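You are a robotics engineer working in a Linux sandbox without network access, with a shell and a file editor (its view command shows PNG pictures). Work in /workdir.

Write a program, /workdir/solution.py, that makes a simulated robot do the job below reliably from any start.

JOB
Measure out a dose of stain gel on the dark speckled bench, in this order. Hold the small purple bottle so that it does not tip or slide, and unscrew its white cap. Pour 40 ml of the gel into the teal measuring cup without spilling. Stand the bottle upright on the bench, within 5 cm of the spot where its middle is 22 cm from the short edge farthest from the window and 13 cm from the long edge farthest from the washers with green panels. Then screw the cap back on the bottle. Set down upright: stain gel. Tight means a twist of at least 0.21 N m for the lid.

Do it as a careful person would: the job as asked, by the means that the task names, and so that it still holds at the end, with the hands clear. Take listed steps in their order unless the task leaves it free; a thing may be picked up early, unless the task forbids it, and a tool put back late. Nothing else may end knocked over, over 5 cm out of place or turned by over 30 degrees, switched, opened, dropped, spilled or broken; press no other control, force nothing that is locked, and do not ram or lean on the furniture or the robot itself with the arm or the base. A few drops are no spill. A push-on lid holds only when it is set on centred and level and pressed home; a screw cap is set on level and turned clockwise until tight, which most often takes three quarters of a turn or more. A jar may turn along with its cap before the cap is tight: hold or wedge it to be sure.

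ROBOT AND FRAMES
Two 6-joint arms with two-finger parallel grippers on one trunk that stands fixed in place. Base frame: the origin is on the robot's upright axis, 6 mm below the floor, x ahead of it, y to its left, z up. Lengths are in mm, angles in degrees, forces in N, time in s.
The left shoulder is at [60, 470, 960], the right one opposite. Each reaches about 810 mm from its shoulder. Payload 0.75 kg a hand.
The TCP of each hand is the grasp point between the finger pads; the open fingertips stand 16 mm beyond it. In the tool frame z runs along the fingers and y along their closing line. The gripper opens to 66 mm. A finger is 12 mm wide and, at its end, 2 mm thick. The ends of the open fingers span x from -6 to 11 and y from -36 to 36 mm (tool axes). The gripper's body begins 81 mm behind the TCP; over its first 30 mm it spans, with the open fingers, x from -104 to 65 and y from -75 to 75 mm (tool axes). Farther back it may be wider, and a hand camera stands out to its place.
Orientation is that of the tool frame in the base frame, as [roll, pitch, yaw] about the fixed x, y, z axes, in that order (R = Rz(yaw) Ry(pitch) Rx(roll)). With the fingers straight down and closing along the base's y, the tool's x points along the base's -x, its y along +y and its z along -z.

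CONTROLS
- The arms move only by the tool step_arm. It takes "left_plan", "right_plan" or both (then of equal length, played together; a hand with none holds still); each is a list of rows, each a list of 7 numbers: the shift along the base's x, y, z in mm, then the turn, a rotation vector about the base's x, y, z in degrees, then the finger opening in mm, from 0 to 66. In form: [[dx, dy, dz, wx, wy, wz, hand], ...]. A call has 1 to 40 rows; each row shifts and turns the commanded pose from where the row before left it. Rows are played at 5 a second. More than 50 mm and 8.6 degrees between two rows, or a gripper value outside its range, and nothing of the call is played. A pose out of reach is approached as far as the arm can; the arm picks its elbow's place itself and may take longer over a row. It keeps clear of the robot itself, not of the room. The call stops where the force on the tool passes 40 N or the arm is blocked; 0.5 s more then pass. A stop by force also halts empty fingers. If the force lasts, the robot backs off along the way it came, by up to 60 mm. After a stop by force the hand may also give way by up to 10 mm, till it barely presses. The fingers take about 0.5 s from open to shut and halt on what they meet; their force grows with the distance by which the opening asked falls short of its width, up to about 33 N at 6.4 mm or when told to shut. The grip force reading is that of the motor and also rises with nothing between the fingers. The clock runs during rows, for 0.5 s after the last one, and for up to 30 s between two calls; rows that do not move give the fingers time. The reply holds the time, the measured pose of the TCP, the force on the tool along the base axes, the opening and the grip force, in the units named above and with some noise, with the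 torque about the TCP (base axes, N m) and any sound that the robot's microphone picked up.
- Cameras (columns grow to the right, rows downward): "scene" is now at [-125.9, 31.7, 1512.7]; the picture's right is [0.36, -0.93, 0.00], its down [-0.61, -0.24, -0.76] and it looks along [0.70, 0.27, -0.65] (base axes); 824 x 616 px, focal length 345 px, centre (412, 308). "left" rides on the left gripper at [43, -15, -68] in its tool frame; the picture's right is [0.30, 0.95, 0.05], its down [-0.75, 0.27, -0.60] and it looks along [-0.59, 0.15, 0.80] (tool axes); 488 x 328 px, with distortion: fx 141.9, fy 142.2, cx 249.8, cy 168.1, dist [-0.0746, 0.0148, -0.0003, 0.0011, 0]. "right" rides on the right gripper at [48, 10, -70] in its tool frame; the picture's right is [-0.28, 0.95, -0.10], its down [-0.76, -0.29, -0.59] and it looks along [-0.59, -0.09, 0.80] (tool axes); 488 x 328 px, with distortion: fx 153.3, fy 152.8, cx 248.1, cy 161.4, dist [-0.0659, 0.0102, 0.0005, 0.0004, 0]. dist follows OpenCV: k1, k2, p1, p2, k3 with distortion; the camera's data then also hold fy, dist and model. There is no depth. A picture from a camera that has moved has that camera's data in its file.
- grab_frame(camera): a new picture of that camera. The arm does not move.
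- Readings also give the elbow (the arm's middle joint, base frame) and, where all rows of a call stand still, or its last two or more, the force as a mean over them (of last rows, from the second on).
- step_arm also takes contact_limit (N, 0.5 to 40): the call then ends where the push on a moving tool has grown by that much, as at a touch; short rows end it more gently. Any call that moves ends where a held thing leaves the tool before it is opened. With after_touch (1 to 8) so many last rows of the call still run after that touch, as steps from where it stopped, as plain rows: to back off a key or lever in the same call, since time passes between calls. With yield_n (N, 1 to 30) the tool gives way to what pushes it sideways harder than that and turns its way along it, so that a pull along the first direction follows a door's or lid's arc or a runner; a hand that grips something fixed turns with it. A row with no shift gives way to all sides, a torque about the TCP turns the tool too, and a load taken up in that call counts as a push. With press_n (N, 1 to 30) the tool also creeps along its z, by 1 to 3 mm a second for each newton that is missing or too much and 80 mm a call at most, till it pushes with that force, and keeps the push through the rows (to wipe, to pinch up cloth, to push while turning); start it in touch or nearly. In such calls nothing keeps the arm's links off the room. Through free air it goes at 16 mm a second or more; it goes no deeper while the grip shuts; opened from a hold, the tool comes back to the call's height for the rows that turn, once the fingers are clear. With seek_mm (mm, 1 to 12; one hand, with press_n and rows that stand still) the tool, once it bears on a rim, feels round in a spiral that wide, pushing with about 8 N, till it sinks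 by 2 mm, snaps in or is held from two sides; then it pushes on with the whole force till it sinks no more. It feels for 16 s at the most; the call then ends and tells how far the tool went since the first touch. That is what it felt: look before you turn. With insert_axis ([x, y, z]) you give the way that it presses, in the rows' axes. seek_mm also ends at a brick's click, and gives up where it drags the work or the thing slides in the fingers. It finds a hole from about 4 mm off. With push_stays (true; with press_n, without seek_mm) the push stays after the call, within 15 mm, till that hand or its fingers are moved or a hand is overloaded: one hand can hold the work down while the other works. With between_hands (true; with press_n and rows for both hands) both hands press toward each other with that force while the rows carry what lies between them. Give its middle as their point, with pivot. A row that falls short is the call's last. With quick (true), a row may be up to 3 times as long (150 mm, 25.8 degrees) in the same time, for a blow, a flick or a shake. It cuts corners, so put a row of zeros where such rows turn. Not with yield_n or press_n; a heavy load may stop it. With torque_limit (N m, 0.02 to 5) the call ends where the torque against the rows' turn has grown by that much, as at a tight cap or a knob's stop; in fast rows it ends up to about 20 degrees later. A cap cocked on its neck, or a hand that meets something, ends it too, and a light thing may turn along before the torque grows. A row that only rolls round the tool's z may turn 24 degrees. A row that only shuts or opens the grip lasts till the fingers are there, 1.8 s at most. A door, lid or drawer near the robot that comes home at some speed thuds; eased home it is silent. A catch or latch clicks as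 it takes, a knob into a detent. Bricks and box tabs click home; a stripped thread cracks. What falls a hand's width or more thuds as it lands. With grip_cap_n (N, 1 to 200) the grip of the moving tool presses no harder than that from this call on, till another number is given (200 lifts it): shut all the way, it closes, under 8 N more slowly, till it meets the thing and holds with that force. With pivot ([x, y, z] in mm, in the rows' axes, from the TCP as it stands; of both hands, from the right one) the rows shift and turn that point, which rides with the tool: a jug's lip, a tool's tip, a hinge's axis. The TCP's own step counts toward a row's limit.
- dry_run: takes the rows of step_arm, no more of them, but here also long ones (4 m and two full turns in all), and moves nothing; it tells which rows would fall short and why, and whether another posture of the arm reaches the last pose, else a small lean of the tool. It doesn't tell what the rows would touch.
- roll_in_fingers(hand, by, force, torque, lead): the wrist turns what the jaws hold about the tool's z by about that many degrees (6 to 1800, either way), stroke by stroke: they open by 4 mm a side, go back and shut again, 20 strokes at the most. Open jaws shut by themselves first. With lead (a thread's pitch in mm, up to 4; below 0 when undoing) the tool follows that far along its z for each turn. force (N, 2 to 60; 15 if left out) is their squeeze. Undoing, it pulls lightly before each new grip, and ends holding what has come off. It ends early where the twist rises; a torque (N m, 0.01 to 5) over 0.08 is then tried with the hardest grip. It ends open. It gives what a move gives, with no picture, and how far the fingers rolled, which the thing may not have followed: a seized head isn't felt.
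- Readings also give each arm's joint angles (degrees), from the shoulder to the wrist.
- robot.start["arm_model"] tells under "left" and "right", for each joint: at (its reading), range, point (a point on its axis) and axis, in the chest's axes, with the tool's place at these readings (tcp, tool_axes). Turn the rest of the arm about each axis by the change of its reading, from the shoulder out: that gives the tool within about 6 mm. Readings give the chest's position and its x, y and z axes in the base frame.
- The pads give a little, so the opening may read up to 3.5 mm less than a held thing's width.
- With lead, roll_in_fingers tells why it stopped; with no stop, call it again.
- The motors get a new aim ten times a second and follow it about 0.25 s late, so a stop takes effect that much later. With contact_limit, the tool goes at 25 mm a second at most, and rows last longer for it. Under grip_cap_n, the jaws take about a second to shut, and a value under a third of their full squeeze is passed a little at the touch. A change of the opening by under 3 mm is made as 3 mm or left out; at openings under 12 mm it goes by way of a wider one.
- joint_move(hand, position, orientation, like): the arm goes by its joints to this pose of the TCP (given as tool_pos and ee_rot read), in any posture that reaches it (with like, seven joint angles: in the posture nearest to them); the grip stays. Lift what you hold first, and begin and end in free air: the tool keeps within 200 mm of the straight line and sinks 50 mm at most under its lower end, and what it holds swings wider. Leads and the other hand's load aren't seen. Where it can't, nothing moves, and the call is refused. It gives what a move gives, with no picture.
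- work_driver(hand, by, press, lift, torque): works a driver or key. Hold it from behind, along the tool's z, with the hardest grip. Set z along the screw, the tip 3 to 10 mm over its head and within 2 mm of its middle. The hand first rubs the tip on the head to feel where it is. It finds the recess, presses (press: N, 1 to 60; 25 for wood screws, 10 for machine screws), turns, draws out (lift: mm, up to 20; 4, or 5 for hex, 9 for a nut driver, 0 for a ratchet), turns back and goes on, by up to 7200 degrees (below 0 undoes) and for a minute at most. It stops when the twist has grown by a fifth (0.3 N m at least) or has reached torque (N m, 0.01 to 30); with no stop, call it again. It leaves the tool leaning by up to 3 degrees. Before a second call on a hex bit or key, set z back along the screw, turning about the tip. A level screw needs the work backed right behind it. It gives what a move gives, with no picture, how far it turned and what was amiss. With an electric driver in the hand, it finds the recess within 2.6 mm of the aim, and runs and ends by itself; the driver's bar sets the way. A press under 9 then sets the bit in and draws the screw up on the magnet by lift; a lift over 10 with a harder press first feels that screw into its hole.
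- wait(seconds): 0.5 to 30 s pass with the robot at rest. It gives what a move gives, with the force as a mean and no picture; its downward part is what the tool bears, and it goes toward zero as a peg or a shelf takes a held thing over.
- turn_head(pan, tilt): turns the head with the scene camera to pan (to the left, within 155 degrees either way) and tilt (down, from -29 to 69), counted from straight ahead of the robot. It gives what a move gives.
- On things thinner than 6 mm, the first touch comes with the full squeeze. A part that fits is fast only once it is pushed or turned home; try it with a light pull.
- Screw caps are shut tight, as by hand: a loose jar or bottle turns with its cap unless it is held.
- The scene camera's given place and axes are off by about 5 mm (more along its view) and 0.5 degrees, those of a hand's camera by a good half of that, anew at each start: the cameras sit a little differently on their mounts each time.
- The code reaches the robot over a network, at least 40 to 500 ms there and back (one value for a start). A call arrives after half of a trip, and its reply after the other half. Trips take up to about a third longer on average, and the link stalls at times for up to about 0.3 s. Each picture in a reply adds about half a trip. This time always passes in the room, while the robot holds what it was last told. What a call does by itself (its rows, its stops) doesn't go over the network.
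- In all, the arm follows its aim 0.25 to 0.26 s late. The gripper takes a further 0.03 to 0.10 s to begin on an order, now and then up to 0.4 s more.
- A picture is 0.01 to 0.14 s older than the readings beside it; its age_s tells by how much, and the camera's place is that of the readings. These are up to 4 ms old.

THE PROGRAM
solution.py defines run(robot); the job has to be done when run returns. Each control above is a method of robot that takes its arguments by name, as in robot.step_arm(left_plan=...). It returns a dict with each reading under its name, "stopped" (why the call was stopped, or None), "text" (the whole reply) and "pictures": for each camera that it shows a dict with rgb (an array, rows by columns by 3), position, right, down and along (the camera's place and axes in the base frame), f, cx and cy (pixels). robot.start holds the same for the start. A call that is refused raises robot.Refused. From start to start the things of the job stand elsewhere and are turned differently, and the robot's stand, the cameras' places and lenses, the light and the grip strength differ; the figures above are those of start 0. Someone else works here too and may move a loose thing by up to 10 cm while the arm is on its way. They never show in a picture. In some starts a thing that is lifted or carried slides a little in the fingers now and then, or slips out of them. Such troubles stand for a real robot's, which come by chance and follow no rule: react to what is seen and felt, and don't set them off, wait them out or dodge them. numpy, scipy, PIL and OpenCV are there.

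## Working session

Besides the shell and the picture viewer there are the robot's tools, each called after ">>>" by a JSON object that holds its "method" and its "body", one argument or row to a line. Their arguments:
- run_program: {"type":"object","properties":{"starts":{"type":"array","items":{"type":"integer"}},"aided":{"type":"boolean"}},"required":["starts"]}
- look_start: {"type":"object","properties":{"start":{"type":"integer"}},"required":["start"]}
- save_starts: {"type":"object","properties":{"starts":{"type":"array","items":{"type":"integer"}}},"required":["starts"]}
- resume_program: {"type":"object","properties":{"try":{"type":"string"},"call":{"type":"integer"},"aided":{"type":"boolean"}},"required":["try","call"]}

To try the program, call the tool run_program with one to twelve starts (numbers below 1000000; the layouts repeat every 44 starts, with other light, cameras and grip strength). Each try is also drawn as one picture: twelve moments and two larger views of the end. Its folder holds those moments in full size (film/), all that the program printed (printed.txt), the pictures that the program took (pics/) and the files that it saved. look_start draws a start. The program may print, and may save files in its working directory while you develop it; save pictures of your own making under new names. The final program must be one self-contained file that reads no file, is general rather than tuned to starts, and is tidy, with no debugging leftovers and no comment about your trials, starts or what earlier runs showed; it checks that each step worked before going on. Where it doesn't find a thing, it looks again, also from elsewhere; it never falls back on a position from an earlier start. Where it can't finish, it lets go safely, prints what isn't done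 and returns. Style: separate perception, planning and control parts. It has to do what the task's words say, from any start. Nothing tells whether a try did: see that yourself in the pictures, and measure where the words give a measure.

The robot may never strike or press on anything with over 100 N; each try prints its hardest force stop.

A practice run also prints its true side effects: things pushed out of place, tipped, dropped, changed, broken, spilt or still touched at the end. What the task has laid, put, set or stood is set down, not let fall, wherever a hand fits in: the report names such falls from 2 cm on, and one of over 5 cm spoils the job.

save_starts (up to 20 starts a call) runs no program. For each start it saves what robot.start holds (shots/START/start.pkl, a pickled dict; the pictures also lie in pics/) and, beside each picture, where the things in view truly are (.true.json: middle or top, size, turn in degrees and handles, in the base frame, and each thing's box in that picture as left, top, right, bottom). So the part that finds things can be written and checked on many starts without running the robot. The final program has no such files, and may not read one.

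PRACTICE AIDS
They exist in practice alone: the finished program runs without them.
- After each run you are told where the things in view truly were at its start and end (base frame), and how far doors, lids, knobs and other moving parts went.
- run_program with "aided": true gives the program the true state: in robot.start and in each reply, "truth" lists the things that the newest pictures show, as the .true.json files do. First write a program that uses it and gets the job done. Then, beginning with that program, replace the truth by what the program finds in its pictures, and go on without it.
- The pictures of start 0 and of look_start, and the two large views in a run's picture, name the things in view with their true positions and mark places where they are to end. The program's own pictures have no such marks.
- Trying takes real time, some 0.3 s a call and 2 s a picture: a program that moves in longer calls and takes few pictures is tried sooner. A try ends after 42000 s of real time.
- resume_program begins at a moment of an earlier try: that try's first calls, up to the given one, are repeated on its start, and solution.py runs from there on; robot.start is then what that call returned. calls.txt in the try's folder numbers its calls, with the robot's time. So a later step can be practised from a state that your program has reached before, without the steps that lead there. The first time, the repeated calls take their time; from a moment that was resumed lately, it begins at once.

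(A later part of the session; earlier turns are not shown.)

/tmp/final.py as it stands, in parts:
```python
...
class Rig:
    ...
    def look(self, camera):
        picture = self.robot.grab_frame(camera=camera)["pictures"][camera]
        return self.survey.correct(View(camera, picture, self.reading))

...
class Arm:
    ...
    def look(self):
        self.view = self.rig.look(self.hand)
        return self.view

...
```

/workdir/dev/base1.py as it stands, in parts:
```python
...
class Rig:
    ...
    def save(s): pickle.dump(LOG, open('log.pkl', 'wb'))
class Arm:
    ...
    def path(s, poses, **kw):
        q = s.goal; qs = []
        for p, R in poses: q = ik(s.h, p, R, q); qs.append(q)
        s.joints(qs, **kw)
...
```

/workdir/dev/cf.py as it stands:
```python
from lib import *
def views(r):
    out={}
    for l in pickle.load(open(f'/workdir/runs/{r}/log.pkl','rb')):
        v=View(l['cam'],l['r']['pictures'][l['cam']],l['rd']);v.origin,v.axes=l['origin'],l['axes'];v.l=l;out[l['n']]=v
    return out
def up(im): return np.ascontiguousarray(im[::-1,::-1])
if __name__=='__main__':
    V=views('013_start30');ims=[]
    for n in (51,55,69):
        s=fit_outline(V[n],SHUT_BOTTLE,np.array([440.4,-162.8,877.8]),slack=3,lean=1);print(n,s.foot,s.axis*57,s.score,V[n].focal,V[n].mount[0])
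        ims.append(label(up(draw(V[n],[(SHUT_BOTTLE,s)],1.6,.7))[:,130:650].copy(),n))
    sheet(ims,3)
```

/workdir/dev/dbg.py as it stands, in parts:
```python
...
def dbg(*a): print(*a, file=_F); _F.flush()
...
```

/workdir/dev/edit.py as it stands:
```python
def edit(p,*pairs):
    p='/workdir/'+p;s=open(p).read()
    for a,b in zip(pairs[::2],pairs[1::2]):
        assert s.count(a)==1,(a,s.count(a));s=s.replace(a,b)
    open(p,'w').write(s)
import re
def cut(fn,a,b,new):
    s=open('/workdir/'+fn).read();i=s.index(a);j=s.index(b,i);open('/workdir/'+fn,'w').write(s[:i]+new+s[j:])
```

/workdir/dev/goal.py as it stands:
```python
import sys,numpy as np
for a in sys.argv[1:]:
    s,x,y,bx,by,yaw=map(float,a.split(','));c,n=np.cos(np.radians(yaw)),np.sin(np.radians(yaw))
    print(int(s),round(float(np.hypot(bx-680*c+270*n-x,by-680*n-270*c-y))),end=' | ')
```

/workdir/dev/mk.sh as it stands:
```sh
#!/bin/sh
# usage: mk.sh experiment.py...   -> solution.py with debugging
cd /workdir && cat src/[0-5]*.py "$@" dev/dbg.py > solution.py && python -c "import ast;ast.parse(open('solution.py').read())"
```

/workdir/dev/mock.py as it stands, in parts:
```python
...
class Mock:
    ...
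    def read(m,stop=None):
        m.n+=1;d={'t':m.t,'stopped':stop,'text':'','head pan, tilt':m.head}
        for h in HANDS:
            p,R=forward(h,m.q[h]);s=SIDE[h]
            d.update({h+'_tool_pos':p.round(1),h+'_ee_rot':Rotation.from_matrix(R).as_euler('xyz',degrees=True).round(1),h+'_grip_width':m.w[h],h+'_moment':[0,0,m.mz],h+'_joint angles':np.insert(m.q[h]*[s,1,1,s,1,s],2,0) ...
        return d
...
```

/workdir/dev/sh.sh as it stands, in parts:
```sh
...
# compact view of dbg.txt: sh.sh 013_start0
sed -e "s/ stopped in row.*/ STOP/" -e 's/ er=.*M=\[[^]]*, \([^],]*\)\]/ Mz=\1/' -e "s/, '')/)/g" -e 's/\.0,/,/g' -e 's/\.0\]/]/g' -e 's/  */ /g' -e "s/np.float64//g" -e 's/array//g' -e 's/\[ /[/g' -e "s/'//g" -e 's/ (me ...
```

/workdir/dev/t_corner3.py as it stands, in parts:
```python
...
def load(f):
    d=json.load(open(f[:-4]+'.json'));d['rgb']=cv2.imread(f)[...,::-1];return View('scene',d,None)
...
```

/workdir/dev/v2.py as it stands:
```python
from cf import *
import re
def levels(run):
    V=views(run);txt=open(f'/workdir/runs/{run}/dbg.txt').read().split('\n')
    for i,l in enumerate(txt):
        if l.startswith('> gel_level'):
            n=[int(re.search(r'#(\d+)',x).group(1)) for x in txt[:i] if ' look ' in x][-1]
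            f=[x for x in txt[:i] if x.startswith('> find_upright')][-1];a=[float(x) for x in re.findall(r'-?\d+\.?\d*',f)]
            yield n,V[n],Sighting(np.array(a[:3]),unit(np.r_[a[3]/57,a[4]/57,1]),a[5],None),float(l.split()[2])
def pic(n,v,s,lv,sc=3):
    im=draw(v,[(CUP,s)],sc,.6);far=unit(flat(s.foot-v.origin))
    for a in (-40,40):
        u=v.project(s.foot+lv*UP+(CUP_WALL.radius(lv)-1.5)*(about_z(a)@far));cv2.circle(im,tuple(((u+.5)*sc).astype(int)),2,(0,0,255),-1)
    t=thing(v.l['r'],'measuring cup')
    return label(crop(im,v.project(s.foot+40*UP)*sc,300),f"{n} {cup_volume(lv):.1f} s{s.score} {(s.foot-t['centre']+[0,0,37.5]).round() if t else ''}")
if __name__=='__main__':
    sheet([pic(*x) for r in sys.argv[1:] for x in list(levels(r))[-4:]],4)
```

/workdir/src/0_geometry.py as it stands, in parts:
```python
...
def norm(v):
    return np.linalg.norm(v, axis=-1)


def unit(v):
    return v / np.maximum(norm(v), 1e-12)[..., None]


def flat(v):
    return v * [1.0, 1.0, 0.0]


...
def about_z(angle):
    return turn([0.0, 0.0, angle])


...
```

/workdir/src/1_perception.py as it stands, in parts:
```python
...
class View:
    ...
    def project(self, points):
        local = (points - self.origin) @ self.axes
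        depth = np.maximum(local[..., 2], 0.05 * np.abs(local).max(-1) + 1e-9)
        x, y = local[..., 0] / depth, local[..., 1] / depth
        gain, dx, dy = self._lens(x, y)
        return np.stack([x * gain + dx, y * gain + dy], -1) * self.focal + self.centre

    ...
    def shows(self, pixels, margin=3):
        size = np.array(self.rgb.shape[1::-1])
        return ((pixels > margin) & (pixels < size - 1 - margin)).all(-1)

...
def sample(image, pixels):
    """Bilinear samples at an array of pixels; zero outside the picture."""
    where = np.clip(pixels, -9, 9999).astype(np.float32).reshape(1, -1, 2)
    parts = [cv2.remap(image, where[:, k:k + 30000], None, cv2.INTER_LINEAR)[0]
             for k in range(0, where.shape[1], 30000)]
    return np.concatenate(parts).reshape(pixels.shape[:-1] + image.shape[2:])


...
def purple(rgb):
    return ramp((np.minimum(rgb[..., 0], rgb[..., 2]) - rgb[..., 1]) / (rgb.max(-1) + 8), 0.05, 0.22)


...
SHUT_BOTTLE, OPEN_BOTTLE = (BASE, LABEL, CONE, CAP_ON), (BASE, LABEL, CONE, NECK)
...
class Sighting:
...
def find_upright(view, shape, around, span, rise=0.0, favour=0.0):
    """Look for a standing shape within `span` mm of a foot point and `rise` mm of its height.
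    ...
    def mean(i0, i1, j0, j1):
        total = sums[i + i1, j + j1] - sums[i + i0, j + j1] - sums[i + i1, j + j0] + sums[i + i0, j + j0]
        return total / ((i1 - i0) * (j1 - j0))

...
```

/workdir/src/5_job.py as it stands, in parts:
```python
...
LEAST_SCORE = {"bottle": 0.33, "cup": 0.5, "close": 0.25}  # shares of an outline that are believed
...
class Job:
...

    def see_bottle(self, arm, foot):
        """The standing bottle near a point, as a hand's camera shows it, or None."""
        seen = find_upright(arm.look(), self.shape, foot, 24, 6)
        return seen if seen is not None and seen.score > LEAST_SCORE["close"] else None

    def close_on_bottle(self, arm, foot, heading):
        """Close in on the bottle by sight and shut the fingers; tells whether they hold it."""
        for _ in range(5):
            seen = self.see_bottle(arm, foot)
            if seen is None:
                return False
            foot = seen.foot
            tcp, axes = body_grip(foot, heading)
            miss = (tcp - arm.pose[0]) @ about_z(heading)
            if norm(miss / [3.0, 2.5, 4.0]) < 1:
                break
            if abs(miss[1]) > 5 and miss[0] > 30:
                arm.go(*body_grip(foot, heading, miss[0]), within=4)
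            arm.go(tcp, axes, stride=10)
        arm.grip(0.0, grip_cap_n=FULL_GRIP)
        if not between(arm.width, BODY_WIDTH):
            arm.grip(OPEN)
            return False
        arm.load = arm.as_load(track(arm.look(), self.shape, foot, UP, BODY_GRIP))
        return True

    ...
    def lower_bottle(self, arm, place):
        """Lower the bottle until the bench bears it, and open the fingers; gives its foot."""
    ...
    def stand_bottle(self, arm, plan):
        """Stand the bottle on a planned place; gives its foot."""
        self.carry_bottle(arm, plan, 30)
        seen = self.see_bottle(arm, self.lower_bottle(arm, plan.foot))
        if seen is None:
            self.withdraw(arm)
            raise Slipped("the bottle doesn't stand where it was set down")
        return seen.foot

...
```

```bash
cd /workdir; sed 's/ q=.*//; s/ er=\[[^]]*\]//; s/ M=\[[^]]*\]//; s/ t=[0-9.]*//; s/  */ /g; s/(.lid.*//' runs/044_start92246/dbg.txt | cut -c1-130 | head -40
```

```text
 #2 look left ('sta', [509.0, -61.0, 1060.0], 141.0, 1, '') 
 #3 step14 l p=[517.1 -68.9 943. ] e=[-1.1 1.9 -1.6] F=[-15.7 14.7 2.9] w=38.8 g=26.5
 #4 step2 l p=[517.1 -69.2 941.1] e=[-1.1 1.6 0.5] F=[ 2.9 -1.7 4.2] w=38.8 g=26.5
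 #5 step2 l p=[516.5 -69.4 940.6] e=[-1.7 1.4 4. ] F=[-13.8 11.4 8.8] w=38.8 g=26.6
 #6 look left ('sta', [513.0, -72.0, 950.0], 141.0, 14, '') 
 #7 step1 l p=[516.7 -69.3 940.7] e=[0.2 0.1 0.1] F=[ 2.4 -3.4 -0.2] w=38.8 g=27.0
 #8 step2 l p=[515.5 -69.2 939.3] e=[-1. 0.2 -1.3] F=[ 5.1 -4.7 -0.6] w=65.7 g=0.1
> lower_bottle [513.6 -48.4 896. ] 
 #9 look left ('sta', [509.0, -56.0, 948.0], 141.0, 0, '') 
> find_upright S([513.5 -46.7 895.2] [-0.6 0.3] 0.24) 
Traceback (most recent call last):
 File "solution.py", line 1988, in run
 try: _run(robot)
 ~~~~^^^^^^^
 File "solution.py", line 1931, in run
 print(job.see_bottle(arm, foot)[:3])
 ~~~~~~~~~~~~~~~~~~~~~~~~~^^^^
TypeError: 'NoneType' object is not subscriptable
```

```bash
cd /workdir; grep -n "^def find_upright" -A14 src/1_perception.py | cut -d- -f2-; sed -n '/stages = \[(int/,/^def /p' src/1_perception.py; python - <<'E'
import glob,re,os
out=[];tr=[]
for d in sorted(glob.glob('/workdir/runs/0*')):
    r=os.path.basename(d)
    if int(r[:3]) not in (18,19,20,22,27,36) or not os.path.exists(d+'/dbg.txt'): continue
    T=open(d+'/dbg.txt').read().split('\n');s=[]
    for i,l in enumerate(T):
        if l.startswith(('> close_on_bottle','> stand_bottle')):
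            f=[x for x in T[max(i-5,0):i] if x.startswith('> find_upright S')]
            if f: s.append(float(f[-1].split()[-1][:-1]))
    if s: out.append((min(s),r))
print([s for s,r in sorted(out)],sorted(out)[:5])
E
```

```text
336:def find_upright(view, shape, around, span, rise=0.0, favour=0.0):
    """Look for a standing shape within `span` mm of a foot point and `rise` mm of its height.

    A fit at that very point is taken unless another scores more than `favour` above it.
    """
    step = max(3.0, min(span / 12, 6.0))
    foot, merit = best_place(view, shape, lattice(around, [span, span, rise], step))
    if merit < 0.2:
        return None
    sight = foot + 0.7 * shape[-1].profile[-1, 0] * UP - view.origin
    trials = [foot + k * min(0.1 * norm(sight), 12.0) * unit(sight) for k in range(-2, 3)]
    fits = [fit_outline(view, shape, trial) for trial in trials]
    sighting = max(fits, key=lambda fit: fit.score)
    if norm(foot - around) < 30:
        expected = fit_outline(view, shape, around, slack=3)
    stages = [(int(np.clip(2 * slack * scale, 6, 30)), [3, 2.2, 1.6]), (6, [1.6, 1.0]), (4, [0.8, 0.7])]
    for stage, (reach, widths) in enumerate(stages):
        found = [edge_candidates(view, part, *line, reach) for part, line in zip(shape, outlines(state))]
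        pixels, across, offsets, weights = (np.concatenate(column) for column in zip(*found))
        moved = [view.project(np.vstack([line[0] for line in outlines(state + 0.1 * d)])) for d in np.eye(5)]
        jacobian = np.stack([((m - pixels) * across).sum(1) / 0.1 for m in moved], 1)
        starts = np.zeros((1, 5))
        if stage == 0:
            trials = np.random.default_rng(0).normal(size=(2000, 5)) * prior * 0.8
            cells = np.clip(np.round(2 * (trials @ jacobian.T + reach)), 0, weights.shape[1] - 1)
            table = gaussian_filter1d(weights, 4, axis=1, mode="constant")
            merit = table[np.arange(len(pixels)), cells.astype(int)].sum(1)
            starts = np.vstack([starts, trials[np.argsort(-merit)[:6]]])
        total, step, information = max((descend(s, widths) for s in starts), key=lambda fit: fit[0])
        state = state + step
    score = total / max(view.shows(pixels).sum(), 0.3 * len(pixels))
    return Sighting(*posed(state), score, np.linalg.inv(information)[:3, :3])


def track(view, shape, foot, axis, pivot):
[0.25, 0.26, 0.27, 0.28, 0.29, 0.29, 0.3, 0.3, 0.3, 0.3, 0.3, 0.31, 0.31, 0.31, 0.31, 0.31, 0.31, 0.32, 0.32, 0.32, 0.32, 0.33, 0.33, 0.33, 0.34, 0.34, 0.34, 0.35, 0.35, 0.36, 0.37, 0.37, 0.37, 0.37, 0.37, 0.37, 0.37, 0.38, 0.39, 0.39, 0.39, 0.39, 0.4, 0.4, 0.41, 0.41, 0.42, 0.43, 0.44, 0.44, 0.44, 0.44, 0.45, 0.47, 0.48, 0.49, 0.51] [(0.25, '022_start37'), (0.26, '018_start30'), (0.27, '018_start34'), (0.28, '027_start426'), (0.29, '019_start42')]
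```

```bash
cd /workdir; sh dev/mk.sh; cd dev; grep -n "^def views" -A10 v2.py cf.py lib.py | cut -d- -f3- | head -14; nproc; cat > t_close.py <<'E'
from v2 import *
import glob,os
from multiprocessing import Pool
def fill(view,s):
    near=unit(flat(view.origin-s.foot));pts=[s.foot+h*s.axis+22*(about_z(a)@near) for h in range(8,34,4) for a in (-55,-35,0,35,55)]
    px=view.project(np.array(pts));ok=view.shows(px)
    return purple(sample(view.smooth,px))[ok].mean() if ok.any() else -1
def one(d):
    r=os.path.basename(d);T=open(d+'/dbg.txt').read().split('\n');V=views(r);R=np.random.default_rng(1);out=[];shape=SHUT_BOTTLE
    for i,l in enumerate(T):
        if l.startswith('> unscrew'): shape=OPEN_BOTTLE
        if l.startswith('> seat_cap'): shape=SHUT_BOTTLE
        if l.startswith('> close_on_bottle True'):
            js=[j for j in range(max(i-12,1),i) if T[j].startswith('> find_upright S') and ' look ' in T[j-1] and 'scene' not in T[j-1]]
            for j in {js[0],js[-1]} if js else ():
                v=V[int(re.search(r'#(\d+)',T[j-1]).group(1))];foot=np.array(re.search(r'\[([^]]*)\]',T[j]).group(1).split(),float)
                for dist in (3,45,70,100):
                    s=find_upright(v,shape,foot+about_z(R.uniform(0,360))@[dist,0,0],24,6)
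                    out.append((dist,-1,0,0) if s is None else (dist,norm(s.foot-foot),s.score,fill(v,s)))
    return out
if __name__=='__main__':
    D=[d for d in sorted(glob.glob('/workdir/runs/02[27]_*'))]
    A=np.array(sum(Pool(4).map(one,D),[]));np.save('/tmp/close.npy',A)
    good=A[(A[:,0]==3)&(A[:,1]>=0)&(A[:,1]<8)];bad=A[A[:,1]>12]
    print(len(A),'near: none',((A[:,0]==3)&(A[:,1]<0)).sum(),'good',len(good),np.percentile(good[:,2],[0,2,10,50]).round(2).tolist(),'fill',np.percentile(good[:,3],[0,2,10,50]).round(2).tolist())
    print('bad',len(bad),[(t,int((bad[:,2]>t).sum()),int(((bad[:,2]>t)&(bad[:,3]>.7)).sum())) for t in (.15,.18,.2,.22,.25,.3)],np.sort(bad[bad[:,2]>.2,1]).round().tolist())
E
OMP_NUM_THREADS=1 timeout 570 python t_close.py
```

```text
cf.py:2:def views(r):
    out={}
    for l in pickle.load(open(f'/workdir/runs/{r}/log.pkl','rb')):
        v=View(l['cam'],l['r']['pictures'][l['cam']],l['rd']);v.origin,v.axes=l['origin'],l['axes'];v.l=l;out[l['n']]=v
    return out
def up(im): return np.ascontiguousarray(im[::-1,::-1])
if __name__=='__main__':
    V=views('013_start30');ims=[]
    for n in (51,55,69):
        s=fit_outline(V[n],SHUT_BOTTLE,np.array([440.4,-162.8,877.8]),slack=3,lean=1);print(n,s.foot,s.axis*57,s.score,V[n].focal,V[n].mount[0])
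        ims.append(label(up(draw(V[n],[(SHUT_BOTTLE,s)],1.6,.7))[:,130:650].copy(),n))
2
568 near: none 0 good 142 [0.25, 0.28, 0.32, 0.44] fill [0.52, 0.57, 0.71, 0.85]
bad 56 [(0.15, 56, 39), (0.18, 56, 39), (0.2, 56, 39), (0.22, 48, 34), (0.25, 35, 26), (0.3, 13, 10)] [13.0, 13.0, 13.0, 14.0, 15.0, 15.0, 16.0, 17.0, 18.0, 18.0, 18.0, 19.0, 20.0, 20.0, 21.0, 21.0, 21.0, 23.0, 24.0, 24.0, 24.0, 24.0, 25.0, 25.0, 25.0, 25.0, 27.0, 27.0, 30.0, 31.0, 33.0, 33.0, 35.0, 36.0, 38.0, 38.0, 39.0, 41.0, 44.0, 45.0, 48.0, 48.0, 49.0, 53.0, 54.0, 57.0, 58.0, 60.0, 62.0, 73.0, 76.0, 82.0, 88.0, 88.0, 101.0, 150.0]
```

```bash
cd /workdir; sed -n '/expected = fit_outline/,/^def /p' src/1_perception.py; cd dev; sed -i 's/(dist,-1,0,0) if/(dist,-1,0,0,norm(flat(v.origin-foot))) if/; s/s.score,fill(v,s)))/s.score,fill(v,s),norm(flat(v.origin-foot))))/; s/Pool(4)/Pool(2)/' t_close.py; OMP_NUM_THREADS=1 timeout 570 python t_close.py >/dev/null; python - <<'E'
import numpy as np
A=np.load('/tmp/close.npy')
for name,m in (('ready',A[:,4]>105),('in hand',A[:,4]<=105)):
    B=A[m];good=B[(B[:,0]==3)&(B[:,1]>=0)&(B[:,1]<8)];bad=B[B[:,1]>12]
    print(name,len(good),np.sort(good[:,2])[:8].round(2).tolist(),'bad',len(bad),np.sort(bad[:,2])[::-1][:14].round(2).tolist())
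E
```

```text
        expected = fit_outline(view, shape, around, slack=3)
        sighting = expected if expected.score > sighting.score - favour else sighting
    return sighting if sighting.score > 0.2 else None


def room_alignment(normals, noise, room, trials):
ready 30 [0.34, 0.49, 0.49, 0.54, 0.55, 0.56, 0.57, 0.58] bad 12 [0.39, 0.36, 0.34, 0.32, 0.32, 0.32, 0.31, 0.28, 0.27, 0.26, 0.25, 0.21]
in hand 112 [0.25, 0.25, 0.25, 0.29, 0.29, 0.29, 0.3, 0.3] bad 44 [0.4, 0.36, 0.33, 0.33, 0.32, 0.3, 0.3, 0.3, 0.29, 0.29, 0.29, 0.29, 0.28, 0.28]
```

```bash
cd /workdir/dev; python - <<'E'
from edit import *
edit('src/1_perception.py','''def room_alignment(''','''def find_close_up(view, shape, foot):
    """A standing shape near a point; a weak fit doesn't count where the shape fits better elsewhere."""
    seen = find_upright(view, shape, foot, 24, 6)
    if seen is None or seen.score > 0.45:
        return seen
    rival = find_upright(view, shape, foot, 110, 6)
    elsewhere = rival is not None and rival.score > seen.score + 0.05 and norm(rival.foot - seen.foot) > 12
    return None if elsewhere else seen


def room_alignment(''')
edit('src/5_job.py','''    def see_bottle(self, arm, foot):
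        """The standing bottle near a point, as a hand's camera shows it, or None."""
        seen = find_upright(arm.look(), self.shape, foot, 24, 6)
        return seen if seen is not None and seen.score > LEAST_SCORE["close"] else None

''','','seen = self.see_bottle(arm, foot)','seen = find_close_up(arm.look(), self.shape, foot)',
'''        seen = self.see_bottle(arm, self.lower_bottle(arm, plan.foot))
''','''        foot = self.lower_bottle(arm, plan.foot)
        seen = find_close_up(arm.look(), self.shape, foot)
''')
E
cd ..; grep -n see_bottle src/*.py; sh dev/mk.sh; cd dev; sed -i 's/s=find_upright(v,shape,\(.*\),24,6)/s=find_close_up(v,shape,\1)/' t_close.py; OMP_NUM_THREADS=1 timeout 570 python t_close.py
```

```text
568 near: none 0 good 142 [0.25, 0.28, 0.32, 0.44] fill [0.52, 0.57, 0.71, 0.85]
bad 6 [(0.15, 6, 5), (0.18, 6, 5), (0.2, 6, 5), (0.22, 6, 5), (0.25, 5, 4), (0.3, 3, 2)] [13.0, 13.0, 17.0, 18.0, 21.0, 45.0]
```

```bash
cd /workdir/dev; timeout 570 python mock.py 6 25 23 39 2>&1 | tail
```

```text
6 t468 n290 p66 ml39.8 sp0 goal18 ang0 {'missneck': (-4, 225), 'bottler': (-1, 226), 'hands': (-4, 231)} The cup holds about 40 ml. 31s
25 t426 n258 p64 ml38.8 sp0 goal4 ang0 {'missneck': (-3, 198), 'bottlel': (-1, 199), 'hands': (-6, 204)} The cup holds about 39 ml. 33s
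23 t512 n313 p72 ml40.2 sp0 goal19 ang0 {'missneck': (-4, 243), 'bottlel': (-1, 244)} The cup holds about 40 ml. 34s
39 t471 n275 p73 ml40.4 sp0 goal23 ang0 {'missneck': (-4, 205), 'bottlel': (-1, 206)} The cup holds about 40 ml. 31s
```

```bash
cd /workdir; cat src/[0-5]*.py > solution.py; python -c "import solution"; awk 'length>120' solution.py | wc -l; cp solution.py dev/solution_v45.py; cd dev; python goal.py 5025,507,63,1200,-186,-42 50036,445,23,1139,273,-2 56069,504,-85,1213,143,-1 62099,549,-87,1239,189,1 68129,567,-44,1231,277,4 74158,509,-48,1179,254,2 80187,510,-77,1187,217,2 86217,521,-125,1200,160,1 92246,516,-68,1161,287,7 98277,480,-35,1181,194,-4 104307,505,-27,1205,-243,-39 | tr '\n' ' '
```

```text
0
5025 9 | 50036 6 | 56069 39 | 62099 16 | 68129 6 | 74158 8 | 80187 7 | 86217 5 | 92246 5 | 98277 8 | 104307 3 | 
```

>>> {"method": "run_program", "body": {
  "starts": [110337,116367,122396,128428,134457,140486,146516,152546,158575,164571,220006,226053],
  "aided": false
}}

```text
start 110337: the program ran to its end; ended at 544 s after 306 calls; force stops 0; side effects: none; picture: runs/045_start110337/film.png
truly, at the start (base frame, mm): stain gel bottle middle [556.0, -204.0, 949.0], turned 145.0 degrees; measuring cup middle [748.0, -216.0, 923.0], turned 72.0 degrees; folding bench top top [1229.0, 102.0, 885.0], turned -5.0 degrees; dolly peg middle [445.0, 471.0, 896.0], turned 7.0 degrees; dolly peg middle [449.0, 445.0, 896.0], turned 7.0 degrees; dolly peg middle [452.0, 419.0, 896.0], turned 7.0 degrees; dolly peg middle [455.0, 394.0, 896.0], turned 7.0 degrees; dolly peg middle [458.0, 368.0, 896.0], turned 7.0 degrees; lid middle [556.0, -204.0, 1005.0], turned 145.0 degrees; peg tray middle [504.0, 426.0, 902.0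], turned 7.0 degrees; dolly peg middle [550.0, 484.0, 896.0], turned -173.0 degrees; spray bottle trigger middle [671.0, 444.0, 1110.0], turned to -0.0 degrees (shut 0.0, open 20.0); dolly peg middle [553.0, 458.0, 896.0], turned -173.0 degrees; dolly peg middle [556.0, 432.0, 896.0], turned -173.0 degrees; dolly peg middle [559.0, 406.0, 896.0], turned -173.0 degrees; dolly peg middle [562.0, 381.0, 896.0], turned -173.0 degrees
truly, at the end (base frame, mm): stain gel bottle middle [516.0, -102.0, 949.0], turned 177.0 degrees; measuring cup middle [748.0, -216.0, 923.0], turned 72.0 degrees; folding bench top top [1229.0, 102.0, 885.0], turned -5.0 degrees; spray bottle trigger middle [671.0, 444.0, 1110.0], turned to -0.0 degrees (shut 0.0, open 20.0); dolly peg middle [445.0, 471.0, 896.0], turned 7.0 degrees; dolly peg middle [449.0, 445.0, 896.0], turned 7.0 degrees; dolly peg middle [452.0, 419.0, 896.0], turned 7.0 degrees; peg tray middle [504.0, 426.0, 902.0], turned 7.0 degrees; dolly peg middle [455.0, 394.0, 896.0], turned 7.0 degrees; dolly peg middle [550.0, 484.0, 896.0], turned -173.0 degrees; dolly peg middle [553.0, 458.0, 896.0], turned -173.0 degrees; spray bottle middle [700.0, 468.0, 1020.0], turned 39.0 degrees; dolly peg middle [556.0, 432.0, 896.0], turned -173.0 degrees; dolly peg middle [458.0, 368.0, 896.0], turned 7.0 degrees; dolly peg middle [559.0, 406.0, 896.0], turned -173.0 degrees; dolly peg middle [562.0, 381.0, 896.0], turned -173.0 degrees
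truly, parts that move: spray bottle trigger turns from 0 (shut) to 20 (open) degrees: -0 at the start, -0 to -0 on the way, -0 at the end; blank card drawer slides from 0 (shut) to 300 (open) mm: 0 at the start, 0 to 0 on the way, 0 at the end
The cup holds about 40 ml.

start 116367: the program ran to its end; ended at 442 s after 249 calls; force stops 0; side effects: none; picture: runs/045_start116367/film.png
truly, at the start (base frame, mm): stain gel bottle middle [418.0, -59.0, 947.0], turned 175.0 degrees; measuring cup middle [622.0, -46.0, 920.0], turned 74.0 degrees; folding bench top top [1142.0, 319.0, 883.0], turned 5.0 degrees; lid middle [418.0, -59.0, 1004.0], turned -97.0 degrees; yellow cleaning cloth middle [373.0, 251.0, 884.0], its own corners [[461.0, 155.0, 884.0], [449.0, 352.0, 884.0], [291.0, 345.0, 884.0], [302.0, 148.0, 884.0]], 100% lying open; detergent pod middle [549.0, 253.0, 896.0], turned 20.0 degrees; detergent pod middle [536.0, 303.0, 896.0], turned 16.0 degrees; dolly peg middle [326.0, 433.0, 894.0], turned 5.0 degrees; dolly peg middle [323.0, 459.0, 894.0], turned 5.0 degrees; detergent pod middle [596.0, 267.0, 896.0], turned 23.0 degrees
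truly, at the end (base frame, mm): stain gel bottle middle [487.0, -16.0, 947.0], turned -173.0 degrees; measuring cup middle [622.0, -46.0, 920.0], turned 74.0 degrees; folding bench top top [1142.0, 319.0, 883.0], turned 5.0 degrees; lid middle [671.0, 445.0, 1073.0], turned -12.0 degrees; spray bottle middle [570.0, 579.0, 1018.0], turned 52.0 degrees; opened detergent bottle middle [671.0, 445.0, 982.0], turned -12.0 degrees; dolly peg middle [428.0, 468.0, 894.0], turned -175.0 degrees; dolly peg middle [430.0, 443.0, 894.0], turned -175.0 degrees; dolly peg middle [425.0, 494.0, 894.0], turned -175.0 degrees; dolly peg middle [423.0, 520.0, 894.0], turned -175.0 degrees; lid middle [776.0, 481.0, 1073.0], turned 24.0 degrees; dolly peg middle [421.0, 546.0, 894.0], turned -175.0 degrees; peg tray middle [373.0, 489.0, 900.0], turned 5.0 degrees; dolly peg middle [323.0, 459.0, 894.0], turned 5.0 degrees; dolly peg middle [326.0, 433.0, 894.0], turned 5.0 degrees; dolly peg middle [321.0, 485.0, 894.0], turned 5.0 degrees
truly, parts that move: spray bottle trigger turns from 0 (shut) to 20 (open) degrees: -0 at the start, -0 to -0 on the way, -0 at the end
The cup holds about 39 ml.

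start 122396: the program ran to its end; ended at 552 s after 301 calls; force stops 0; side effects: none; picture: runs/045_start122396/film.png
truly, at the start (base frame, mm): stain gel bottle middle [440.0, 77.0, 952.0], turned 19.0 degrees; measuring cup middle [579.0, 47.0, 926.0], turned -114.0 degrees; folding bench top top [1130.0, 241.0, 888.0], turned -1.0 degrees; lid middle [440.0, 77.0, 1009.0], turned 84.0 degrees; yellow cleaning cloth middle [358.0, 262.0, 889.0], its own corners [[435.0, 157.0, 890.0], [446.0, 353.0, 889.0], [288.0, 365.0, 889.0], [276.0, 168.0, 889.0]], 100% lying open; detergent pod middle [516.0, 215.0, 901.0], turned -27.0 degrees; detergent pod middle [559.0, 191.0, 901.0], turned -24.0 degrees; dolly peg middle [339.0, 431.0, 899.0], turned -6.0 degrees; detergent pod middle [544.0, 259.0, 901.0], turned -31.0 degrees; pod tub middle [577.0, 214.0, 910.0], turned -28.0 degrees; dolly peg middle [342.0, 456.0, 899.0], turned -6.0 degrees; dolly peg middle [443.0, 419.0, 899.0], turned 174.0 degrees; detergent pod middle [590.0, 232.0, 901.0], turned -30.0 degrees; detergent pod middle [612.0, 168.0, 901.0], turned -25.0 degrees; dolly peg middle [345.0, 482.0, 899.0], turned -6.0 degrees
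truly, at the end (base frame, mm): stain gel bottle middle [448.0, -13.0, 952.0], turned -18.0 degrees; measuring cup middle [579.0, 47.0, 926.0], turned -114.0 degrees; folding bench top top [1130.0, 241.0, 888.0], turned -1.0 degrees; spray bottle trigger middle [556.0, 576.0, 1113.0], turned to -0.0 degrees (shut 0.0, open 20.0); lid middle [673.0, 417.0, 1078.0], turned 56.0 degrees; spray bottle middle [590.0, 564.0, 1023.0], turned -20.0 degrees; dolly peg middle [449.0, 470.0, 899.0], turned 174.0 degrees; dolly peg middle [452.0, 496.0, 899.0], turned 174.0 degrees; dolly peg middle [446.0, 445.0, 899.0], turned 174.0 degrees; dolly peg middle [455.0, 522.0, 899.0], turned 174.0 degrees; opened detergent bottle middle [673.0, 417.0, 987.0], turned 56.0 degrees; dolly peg middle [443.0, 419.0, 899.0], turned 174.0 degrees; peg tray middle [397.0, 476.0, 905.0], turned -6.0 degrees; lid middle [789.0, 420.0, 1078.0], turned -36.0 degrees; dolly peg middle [345.0, 482.0, 899.0], turned -6.0 degrees; dolly peg middle [348.0, 508.0, 899.0], turned -6.0 degrees
truly, parts that move: spray bottle trigger turns from 0 (shut) to 20 (open) degrees: -0 at the start, -0 to -0 on the way, -0 at the end
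The cup holds about 39 ml.

start 128428: the program ran to its end; ended at 458 s after 315 calls; force stops 0; side effects: none; picture: runs/045_start128428/film.png
truly, at the start (base frame, mm): stain gel bottle middle [455.0, 82.0, 937.0], turned 2.0 degrees; measuring cup middle [624.0, 44.0, 911.0], turned -169.0 degrees; folding bench top top [1221.0, 279.0, 873.0], turned 3.0 degrees; lid middle [455.0, 82.0, 993.0], turned 2.0 degrees; yellow cleaning cloth middle [449.0, 237.0, 874.0], its own corners [[534.0, 138.0, 875.0], [529.0, 335.0, 874.0], [370.0, 333.0, 874.0], [375.0, 136.0, 874.0]], 100% lying open; dolly peg middle [427.0, 433.0, 884.0], turned 21.0 degrees; dolly peg middle [418.0, 458.0, 884.0], turned 21.0 degrees; detergent pod middle [591.0, 208.0, 886.0], turned 8.0 degrees; detergent pod middle [597.0, 157.0, 886.0], turned 12.0 degrees; dolly peg middle [409.0, 482.0, 884.0], turned 21.0 degrees; dolly peg middle [400.0, 506.0, 884.0], turned 21.0 degrees; dolly peg middle [391.0, 531.0, 884.0], turned 21.0 degrees; detergent pod middle [645.0, 216.0, 886.0], turned 9.0 degrees; pod tub middle [645.0, 193.0, 895.0], turned 11.0 degrees; peg tray middle [458.0, 500.0, 890.0], turned 21.0 degrees; detergent pod middle [646.0, 164.0, 886.0], turned 15.0 degrees
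truly, at the end (base frame, mm): stain gel bottle middle [543.0, -43.0, 937.0], turned 18.0 degrees; measuring cup middle [624.0, 44.0, 911.0], turned -169.0 degrees; folding bench top top [1221.0, 279.0, 873.0], turned 3.0 degrees; lid middle [755.0, 413.0, 1063.0], turned 5.0 degrees; spray bottle middle [661.0, 564.0, 1008.0], turned -15.0 degrees; dolly peg middle [516.0, 495.0, 884.0], turned -159.0 degrees; dolly peg middle [526.0, 470.0, 884.0], turned -159.0 degrees; peg tray middle [458.0, 500.0, 890.0], turned 21.0 degrees; dolly peg middle [507.0, 519.0, 884.0], turned -159.0 degrees; dolly peg middle [418.0, 458.0, 884.0], turned 21.0 degrees; dolly peg middle [427.0, 433.0, 884.0], turned 21.0 degrees; dolly peg middle [409.0, 482.0, 884.0], turned 21.0 degrees; dolly peg middle [498.0, 543.0, 884.0], turned -159.0 degrees; dolly peg middle [400.0, 506.0, 884.0], turned 21.0 degrees; dolly peg middle [489.0, 568.0, 884.0], turned -159.0 degrees; dolly peg middle [391.0, 531.0, 884.0], turned 21.0 degrees
truly, parts that move: spray bottle trigger turns from 0 (shut) to 20 (open) degrees: -0 at the start, -0 to -0 on the way, -0 at the end
The cup holds about 39 ml.

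start 134457: the program ran to its end; ended at 445 s after 282 calls; force stops 0; side effects: none; picture: runs/045_start134457/film.png
truly, at the start (base frame, mm): stain gel bottle middle [504.0, 47.0, 938.0], turned 12.0 degrees; measuring cup middle [720.0, -165.0, 912.0], turned -45.0 degrees; folding bench top top [1237.0, -270.0, 874.0], turned -47.0 degrees; lid middle [504.0, 47.0, 995.0], turned 86.0 degrees
truly, at the end (base frame, mm): stain gel bottle middle [575.0, 40.0, 938.0], turned -1.0 degrees; measuring cup middle [720.0, -165.0, 912.0], turned -45.0 degrees; folding bench top top [1237.0, -270.0, 874.0], turned -47.0 degrees; yellow cleaning cloth middle [712.0, 296.0, 875.0], its own corners [[690.0, 167.0, 876.0], [838.0, 297.0, 875.0], [735.0, 418.0, 875.0], [587.0, 288.0, 875.0]], 100% lying open
truly, parts that move: blank card drawer slides from 0 (shut) to 300 (open) mm: 0 at the start, 0 to 0 on the way, 0 at the end
The cup holds about 39 ml.

start 140486: the program ran to its end; ended at 407 s after 260 calls; force stops 0; side effects: none; picture: runs/045_start140486/film.png
truly, at the start (base frame, mm): stain gel bottle middle [404.0, 36.0, 950.0], turned -19.0 degrees; measuring cup middle [589.0, 31.0, 924.0], turned -172.0 degrees; folding bench top top [1159.0, 168.0, 886.0], turned -7.0 degrees; lid middle [404.0, 36.0, 1008.0], turned 65.0 degrees; yellow cleaning cloth middle [393.0, 261.0, 887.0], its own corners [[459.0, 149.0, 888.0], [489.0, 344.0, 887.0], [332.0, 370.0, 887.0], [302.0, 175.0, 887.0]], 100% lying open; detergent pod middle [530.0, 195.0, 900.0], turned 15.0 degrees; detergent pod middle [542.0, 144.0, 900.0], turned 19.0 degrees; pod tub middle [585.0, 186.0, 909.0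], turned 18.0 degrees; detergent pod middle [582.0, 209.0, 900.0], turned 16.0 degrees; detergent pod middle [589.0, 157.0, 900.0], turned 22.0 degrees; dolly peg middle [387.0, 445.0, 897.0], turned -19.0 degrees; dolly peg middle [396.0, 470.0, 897.0], turned -19.0 degrees; dolly peg middle [486.0, 410.0, 897.0], turned 161.0 degrees
truly, at the end (base frame, mm): stain gel bottle middle [447.0, -23.0, 950.0], turned -15.0 degrees; measuring cup middle [589.0, 31.0, 924.0], turned -172.0 degrees; folding bench top top [1159.0, 168.0, 886.0], turned -7.0 degrees; lid middle [730.0, 390.0, 1077.0], turned -31.0 degrees; spray bottle middle [658.0, 546.0, 1021.0], turned -1.0 degrees; dolly peg middle [503.0, 459.0, 897.0], turned 161.0 degrees; peg tray middle [454.0, 477.0, 904.0], turned -19.0 degrees; dolly peg middle [512.0, 484.0, 897.0], turned 161.0 degrees; dolly peg middle [495.0, 435.0, 897.0], turned 161.0 degrees; dolly peg middle [521.0, 508.0, 897.0], turned 161.0 degrees; dolly peg middle [486.0, 410.0, 897.0], turned 161.0 degrees; dolly peg middle [404.0, 494.0, 897.0], turned -19.0 degrees; dolly peg middle [413.0, 519.0, 897.0], turned -19.0 degrees; dolly peg middle [396.0, 470.0, 897.0], turned -19.0 degrees; dolly peg middle [422.0, 543.0, 897.0], turned -19.0 degrees; dolly peg middle [387.0, 445.0, 897.0], turned -19.0 degrees
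truly, parts that move: spray bottle trigger turns from 0 (shut) to 20 (open) degrees: -0 at the start, -0 to -0 on the way, -0 at the end
The cup holds about 39 ml.

start 146516: the program ran to its end; ended at 533 s after 258 calls; force stops 0; side effects: none; picture: runs/045_start146516/film.png
truly, at the start (base frame, mm): stain gel bottle middle [449.0, 22.0, 937.0], turned 105.0 degrees; measuring cup middle [622.0, 133.0, 911.0], turned -160.0 degrees; folding bench top top [1132.0, 368.0, 873.0], turned 4.0 degrees; lid middle [449.0, 22.0, 994.0], turned 105.0 degrees; yellow cleaning cloth middle [361.0, 323.0, 874.0], its own corners [[447.0, 225.0, 875.0], [441.0, 421.0, 875.0], [282.0, 419.0, 874.0], [288.0, 222.0, 874.0]], 100% lying open; detergent pod middle [513.0, 322.0, 887.0], turned 19.0 degrees; detergent pod middle [501.0, 373.0, 887.0], turned 15.0 degrees
truly, at the end (base frame, mm): stain gel bottle middle [471.0, 54.0, 937.0], turned 74.0 degrees; measuring cup middle [622.0, 133.0, 911.0], turned -160.0 degrees; folding bench top top [1132.0, 368.0, 873.0], turned 4.0 degrees; lid middle [668.0, 488.0, 1064.0], turned -37.0 degrees; spray bottle middle [557.0, 663.0, 1008.0], turned -3.0 degrees; dolly peg middle [433.0, 489.0, 884.0], turned 167.0 degrees; dolly peg middle [439.0, 514.0, 884.0], turned 167.0 degrees; opened detergent bottle middle [668.0, 488.0, 972.0], turned -37.0 degrees; dolly peg middle [445.0, 539.0, 884.0], turned 167.0 degrees; lid middle [764.0, 517.0, 1064.0], turned -3.0 degrees; dolly peg middle [451.0, 564.0, 884.0], turned 167.0 degrees; detergent pod middle [501.0, 373.0, 887.0], turned 15.0 degrees; peg tray middle [394.0, 551.0, 891.0], turned -13.0 degrees; dolly peg middle [457.0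, 590.0, 884.0], turned 167.0 degrees; detergent pod middle [554.0, 386.0, 887.0], turned 15.0 degrees; pod tub middle [556.0, 364.0, 896.0], turned 17.0 degrees
truly, parts that move: spray bottle trigger turns from 0 (shut) to 20 (open) degrees: -0 at the start, -0 to -0 on the way, -0 at the end; blank card drawer slides from 0 (shut) to 300 (open) mm: 25.9 at the start, 25.9 to 25.9 on the way, 25.9 at the end
The cup holds about 40 ml.

start 152546: the program ran to its end; ended at 494 s after 345 calls; force stops 3, the hardest at 40 N; side effects: none; picture: runs/045_start152546/film.png
truly, at the start (base frame, mm): stain gel bottle middle [496.0, -226.0, 943.0], turned -84.0 degrees; measuring cup middle [618.0, -79.0, 916.0], turned 124.0 degrees; folding bench top top [1242.0, 25.0, 879.0], turned -5.0 degrees; lid middle [496.0, -226.0, 999.0], turned -57.0 degrees; dolly peg middle [452.0, 374.0, 890.0], turned -4.0 degrees; dolly peg middle [450.0, 348.0, 890.0], turned -4.0 degrees; dolly peg middle [448.0, 322.0, 890.0], turned -4.0 degrees; dolly peg middle [446.0, 296.0, 890.0], turned -4.0 degrees; dolly peg middle [444.0, 270.0, 890.0], turned -4.0 degrees; peg tray middle [500.0, 318.0, 896.0], turned -4.0 degrees; spray bottle trigger middle [675.0, 402.0, 1104.0], turned to -0.0 degrees (shut 0.0, open 20.0); dolly peg middle [556.0, 366.0, 890.0], turned 176.0 degrees; dolly peg middle [555.0, 340.0, 890.0], turned 176.0 degrees; dolly peg middle [553.0, 315.0, 890.0], turned 176.0 degrees; dolly peg middle [551.0, 289.0, 890.0], turned 176.0 degrees; dolly peg middle [549.0, 263.0, 890.0], turned 176.0 degrees
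truly, at the end (base frame, mm): stain gel bottle middle [562.0, -217.0, 943.0], turned -89.0 degrees; measuring cup middle [618.0, -79.0, 916.0], turned 124.0 degrees; folding bench top top [1242.0, 25.0, 879.0], turned -5.0 degrees; spray bottle trigger middle [675.0, 402.0, 1104.0], turned to -0.0 degrees (shut 0.0, open 20.0); dolly peg middle [452.0, 374.0, 890.0], turned -4.0 degrees; dolly peg middle [450.0, 348.0, 890.0], turned -4.0 degrees; lid middle [562.0, -217.0, 1001.0], turned 94.0 degrees; spray bottle middle [710.0, 391.0, 1013.0], turned -19.0 degrees; dolly peg middle [556.0, 366.0, 890.0], turned 176.0 degrees; dolly peg middle [448.0, 322.0, 890.0], turned -4.0 degrees; peg tray middle [500.0, 318.0, 896.0], turned -4.0 degrees; dolly peg middle [555.0, 340.0, 890.0], turned 176.0 degrees; dolly peg middle [446.0, 296.0, 890.0], turned -4.0 degrees; dolly peg middle [553.0, 315.0, 890.0], turned 176.0 degrees; dolly peg middle [444.0, 270.0, 890.0], turned -4.0 degrees; dolly peg middle [551.0, 289.0, 890.0], turned 176.0 degrees
truly, parts that move: spray bottle trigger turns from 0 (shut) to 20 (open) degrees: -0 at the start, -0 to -0 on the way, -0 at the end
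Not done: screwing the cap on (the fingers missed the cap or lost the bottle).
The cup holds about 39 ml.

start 158575: the program ran to its end; ended at 467 s after 295 calls; force stops 0; side effects: none; picture: runs/045_start158575/film.png
truly, at the start (base frame, mm): stain gel bottle middle [426.0, 12.0, 940.0], turned 100.0 degrees; measuring cup middle [663.0, 60.0, 914.0], turned -122.0 degrees; folding bench top top [1216.0, 328.0, 876.0], turned 6.0 degrees; lid middle [426.0, 12.0, 997.0], turned 127.0 degrees; yellow cleaning cloth middle [447.0, 252.0, 877.0], its own corners [[537.0, 157.0, 878.0], [523.0, 353.0, 877.0], [364.0, 344.0, 877.0], [378.0, 148.0, 877.0]], 100% lying open; dolly peg middle [400.0, 412.0, 887.0], turned 7.0 degrees; dolly peg middle [396.0, 438.0, 887.0], turned 7.0 degrees; detergent pod middle [616.0, 202.0, 890.0], turned 35.0 degrees
truly, at the end (base frame, mm): stain gel bottle middle [562.0, -14.0, 940.0], turned 134.0 degrees; measuring cup middle [663.0, 60.0, 914.0], turned -122.0 degrees; folding bench top top [1216.0, 328.0, 876.0], turned 6.0 degrees; lid middle [748.0, 430.0, 1067.0], turned 58.0 degrees; spray bottle middle [638.0, 601.0, 1011.0], turned 16.0 degrees; dolly peg middle [497.0, 477.0, 887.0], turned -173.0 degrees; dolly peg middle [494.0, 503.0, 887.0], turned -173.0 degrees; dolly peg middle [500.0, 451.0, 887.0], turned -173.0 degrees; peg tray middle [445.0, 471.0, 894.0], turned 7.0 degrees; dolly peg middle [491.0, 529.0, 887.0], turned -173.0 degrees; dolly peg middle [504.0, 426.0, 887.0], turned -173.0 degrees; dolly peg middle [393.0, 464.0, 887.0], turned 7.0 degrees; dolly peg middle [390.0, 490.0, 887.0], turned 7.0 degrees; dolly peg middle [396.0, 438.0, 887.0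], turned 7.0 degrees; dolly peg middle [386.0, 515.0, 887.0], turned 7.0 degrees; dolly peg middle [400.0, 412.0, 887.0], turned 7.0 degrees
truly, parts that move: spray bottle trigger turns from 0 (shut) to 20 (open) degrees: -0 at the start, -0 to -0 on the way, -0 at the end; blank card drawer slides from 0 (shut) to 300 (open) mm: 48.7 at the start, 48.7 to 48.7 on the way, 48.7 at the end
The cup holds about 39 ml.

start 164571: the program ran to its end; ended at 678 s after 401 calls; force stops 0; side effects: none; picture: runs/045_start164571/film.png
truly, at the start (base frame, mm): stain gel bottle middle [456.0, -539.0, 943.0], turned -11.0 degrees; measuring cup middle [425.0, -678.0, 917.0], turned -81.0 degrees; lid middle [456.0, -539.0, 1001.0], turned 63.0 degrees
truly, at the end (base frame, mm): stain gel bottle middle [441.0, -434.0, 943.0], turned -60.0 degrees; measuring cup middle [425.0, -678.0, 917.0], turned -81.0 degrees; folding bench top top [703.0, -1129.0, 879.0], turned -94.0 degrees; lid middle [441.0, -434.0, 1000.0], turned -102.0 degrees; detergent pod middle [666.0, -565.0, 893.0], turned -67.0 degrees; detergent pod middle [703.0, -505.0, 893.0], turned -74.0 degrees; pod tub middle [695.0, -560.0, 902.0], turned -71.0 degrees; detergent pod middle [717.0, -557.0, 893.0], turned -73.0 degrees; detergent pod middle [689.0, -618.0, 893.0], turned -69.0 degrees; detergent pod middle [739.0, -602.0, 893.0], turned -68.0 degrees; yellow cleaning cloth middle [755.0, -358.0, 880.0], its own corners [[647.0, -431.0, 881.0], [842.0, -450.0, 880.0], [860.0, -292.0, 880.0], [664.0, -273.0, 880.0]], 100% lying open
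truly, parts that move: blank card drawer slides from 0 (shut) to 300 (open) mm: 36.7 at the start, 36.7 to 36.7 on the way, 36.7 at the end
The cup holds about 39 ml.

start 220006: the program ran to its end; ended at 450 s after 288 calls; force stops 0; side effects: none; picture: runs/045_start220006/film.png
truly, at the start (base frame, mm): stain gel bottle middle [459.0, 78.0, 935.0], turned -55.0 degrees; measuring cup middle [666.0, 71.0, 909.0], turned -56.0 degrees; folding bench top top [1138.0, 309.0, 871.0], turned -1.0 degrees; lid middle [459.0, 78.0, 993.0], turned 19.0 degrees; yellow cleaning cloth middle [366.0, 323.0, 872.0], its own corners [[443.0, 219.0, 873.0], [453.0, 415.0, 873.0], [294.0, 425.0, 872.0], [285.0, 229.0, 872.0]], 100% lying open; detergent pod middle [522.0, 258.0, 885.0], turned -27.0 degrees; detergent pod middle [564.0, 233.0, 885.0], turned -25.0 degrees; detergent pod middle [550.0, 302.0, 885.0], turned -31.0 degrees; pod tub middle [582.0, 256.0, 894.0], turned -29.0 degrees; dolly peg middle [334.0, 489.0, 882.0], turned 4.0 degrees
truly, at the end (base frame, mm): stain gel bottle middle [454.0, 52.0, 935.0], turned -62.0 degrees; measuring cup middle [666.0, 71.0, 909.0], turned -56.0 degrees; folding bench top top [1138.0, 309.0, 871.0], turned -1.0 degrees; lid middle [680.0, 484.0, 1062.0], turned 22.0 degrees; spray bottle middle [585.0, 635.0, 1006.0], turned 55.0 degrees; dolly peg middle [439.0, 496.0, 882.0], turned -176.0 degrees; opened detergent bottle middle [680.0, 484.0, 970.0], turned 22.0 degrees; dolly peg middle [437.0, 522.0, 882.0], turned -176.0 degrees; dolly peg middle [436.0, 548.0, 882.0], turned -176.0 degrees; dolly peg middle [434.0, 574.0, 882.0], turned -176.0 degrees; peg tray middle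 [383.0, 545.0, 889.0], turned 4.0 degrees; dolly peg middle [432.0, 600.0, 882.0], turned -176.0 degrees; lid middle [794.0, 490.0, 1062.0], turned 59.0 degrees; dolly peg middle [334.0, 489.0, 882.0], turned 4.0 degrees; dolly peg middle [333.0, 515.0, 882.0], turned 4.0 degrees; dolly peg middle [331.0, 541.0, 882.0], turned 4.0 degrees
truly, parts that move: spray bottle trigger turns from 0 (shut) to 20 (open) degrees: -0 at the start, -0 to -0 on the way, -0 at the end; blank card drawer slides from 0 (shut) to 300 (open) mm: 50.8 at the start, 50.8 to 50.8 on the way, 50.8 at the end
The cup holds about 39 ml.

start 226053: the program ran to its end; ended at 444 s after 269 calls; force stops 0; side effects: none; picture: runs/045_start226053/film.png
truly, at the start (base frame, mm): stain gel bottle middle [406.0, 66.0, 935.0], turned 69.0 degrees; measuring cup middle [581.0, -13.0, 909.0], turned 130.0 degrees; folding bench top top [1181.0, 194.0, 872.0], turned -4.0 degrees; lid middle [406.0, 66.0, 992.0], turned 90.0 degrees; yellow cleaning cloth middle [410.0, 245.0, 872.0], its own corners [[483.0, 137.0, 873.0], [501.0, 333.0, 873.0], [344.0, 350.0, 872.0], [325.0, 154.0, 872.0]], 100% lying open; detergent pod middle [548.0, 199.0, 885.0], turned -26.0 degrees; dolly peg middle [397.0, 422.0, 882.0], turned -15.0 degrees; detergent pod middle [591.0, 175.0, 885.0], turned -23.0 degrees; detergent pod middle [575.0, 244.0, 885.0], turned -30.0 degrees; dolly peg middle [404.0, 447.0, 882.0], turned -15.0 degrees; pod tub middle [608.0, 198.0, 894.0], turned -27.0 degrees; dolly peg middle [498.0, 394.0, 882.0], turned 165.0 degrees
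truly, at the end (base frame, mm): stain gel bottle middle [479.0, -35.0, 935.0], turned 55.0 degrees; measuring cup middle [581.0, -13.0, 909.0], turned 130.0 degrees; folding bench top top [1181.0, 194.0, 872.0], turned -4.0 degrees; lid middle [736.0, 372.0, 1062.0], turned -40.0 degrees; spray bottle middle [651.0, 555.0, 1006.0], turned -15.0 degrees; peg tray middle [461.0, 458.0, 889.0], turned -15.0 degrees; dolly peg middle [512.0, 445.0, 882.0], turned 165.0 degrees; dolly peg middle [519.0, 470.0, 882.0], turned 165.0 degrees; dolly peg middle [505.0, 419.0, 882.0], turned 165.0 degrees; dolly peg middle [526.0, 495.0, 882.0], turned 165.0 degrees; dolly peg middle [411.0, 472.0, 882.0], turned -15.0 degrees; dolly peg middle [417.0, 497.0, 882.0], turned -15.0 degrees; dolly peg middle [498.0, 394.0, 882.0], turned 165.0 degrees; dolly peg middle [404.0, 447.0, 882.0], turned -15.0 degrees; dolly peg middle [424.0, 522.0, 882.0], turned -15.0 degrees; dolly peg middle [397.0, 422.0, 882.0], turned -15.0 degrees
truly, parts that move: spray bottle trigger turns from 0 (shut) to 20 (open) degrees: -0 at the start, -0 to -0 on the way, -0 at the end; blank card drawer slides from 0 (shut) to 300 (open) mm: 41.8 at the start, 41.8 to 41.8 on the way, 41.8 at the end
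The cup holds about 39 ml.
```

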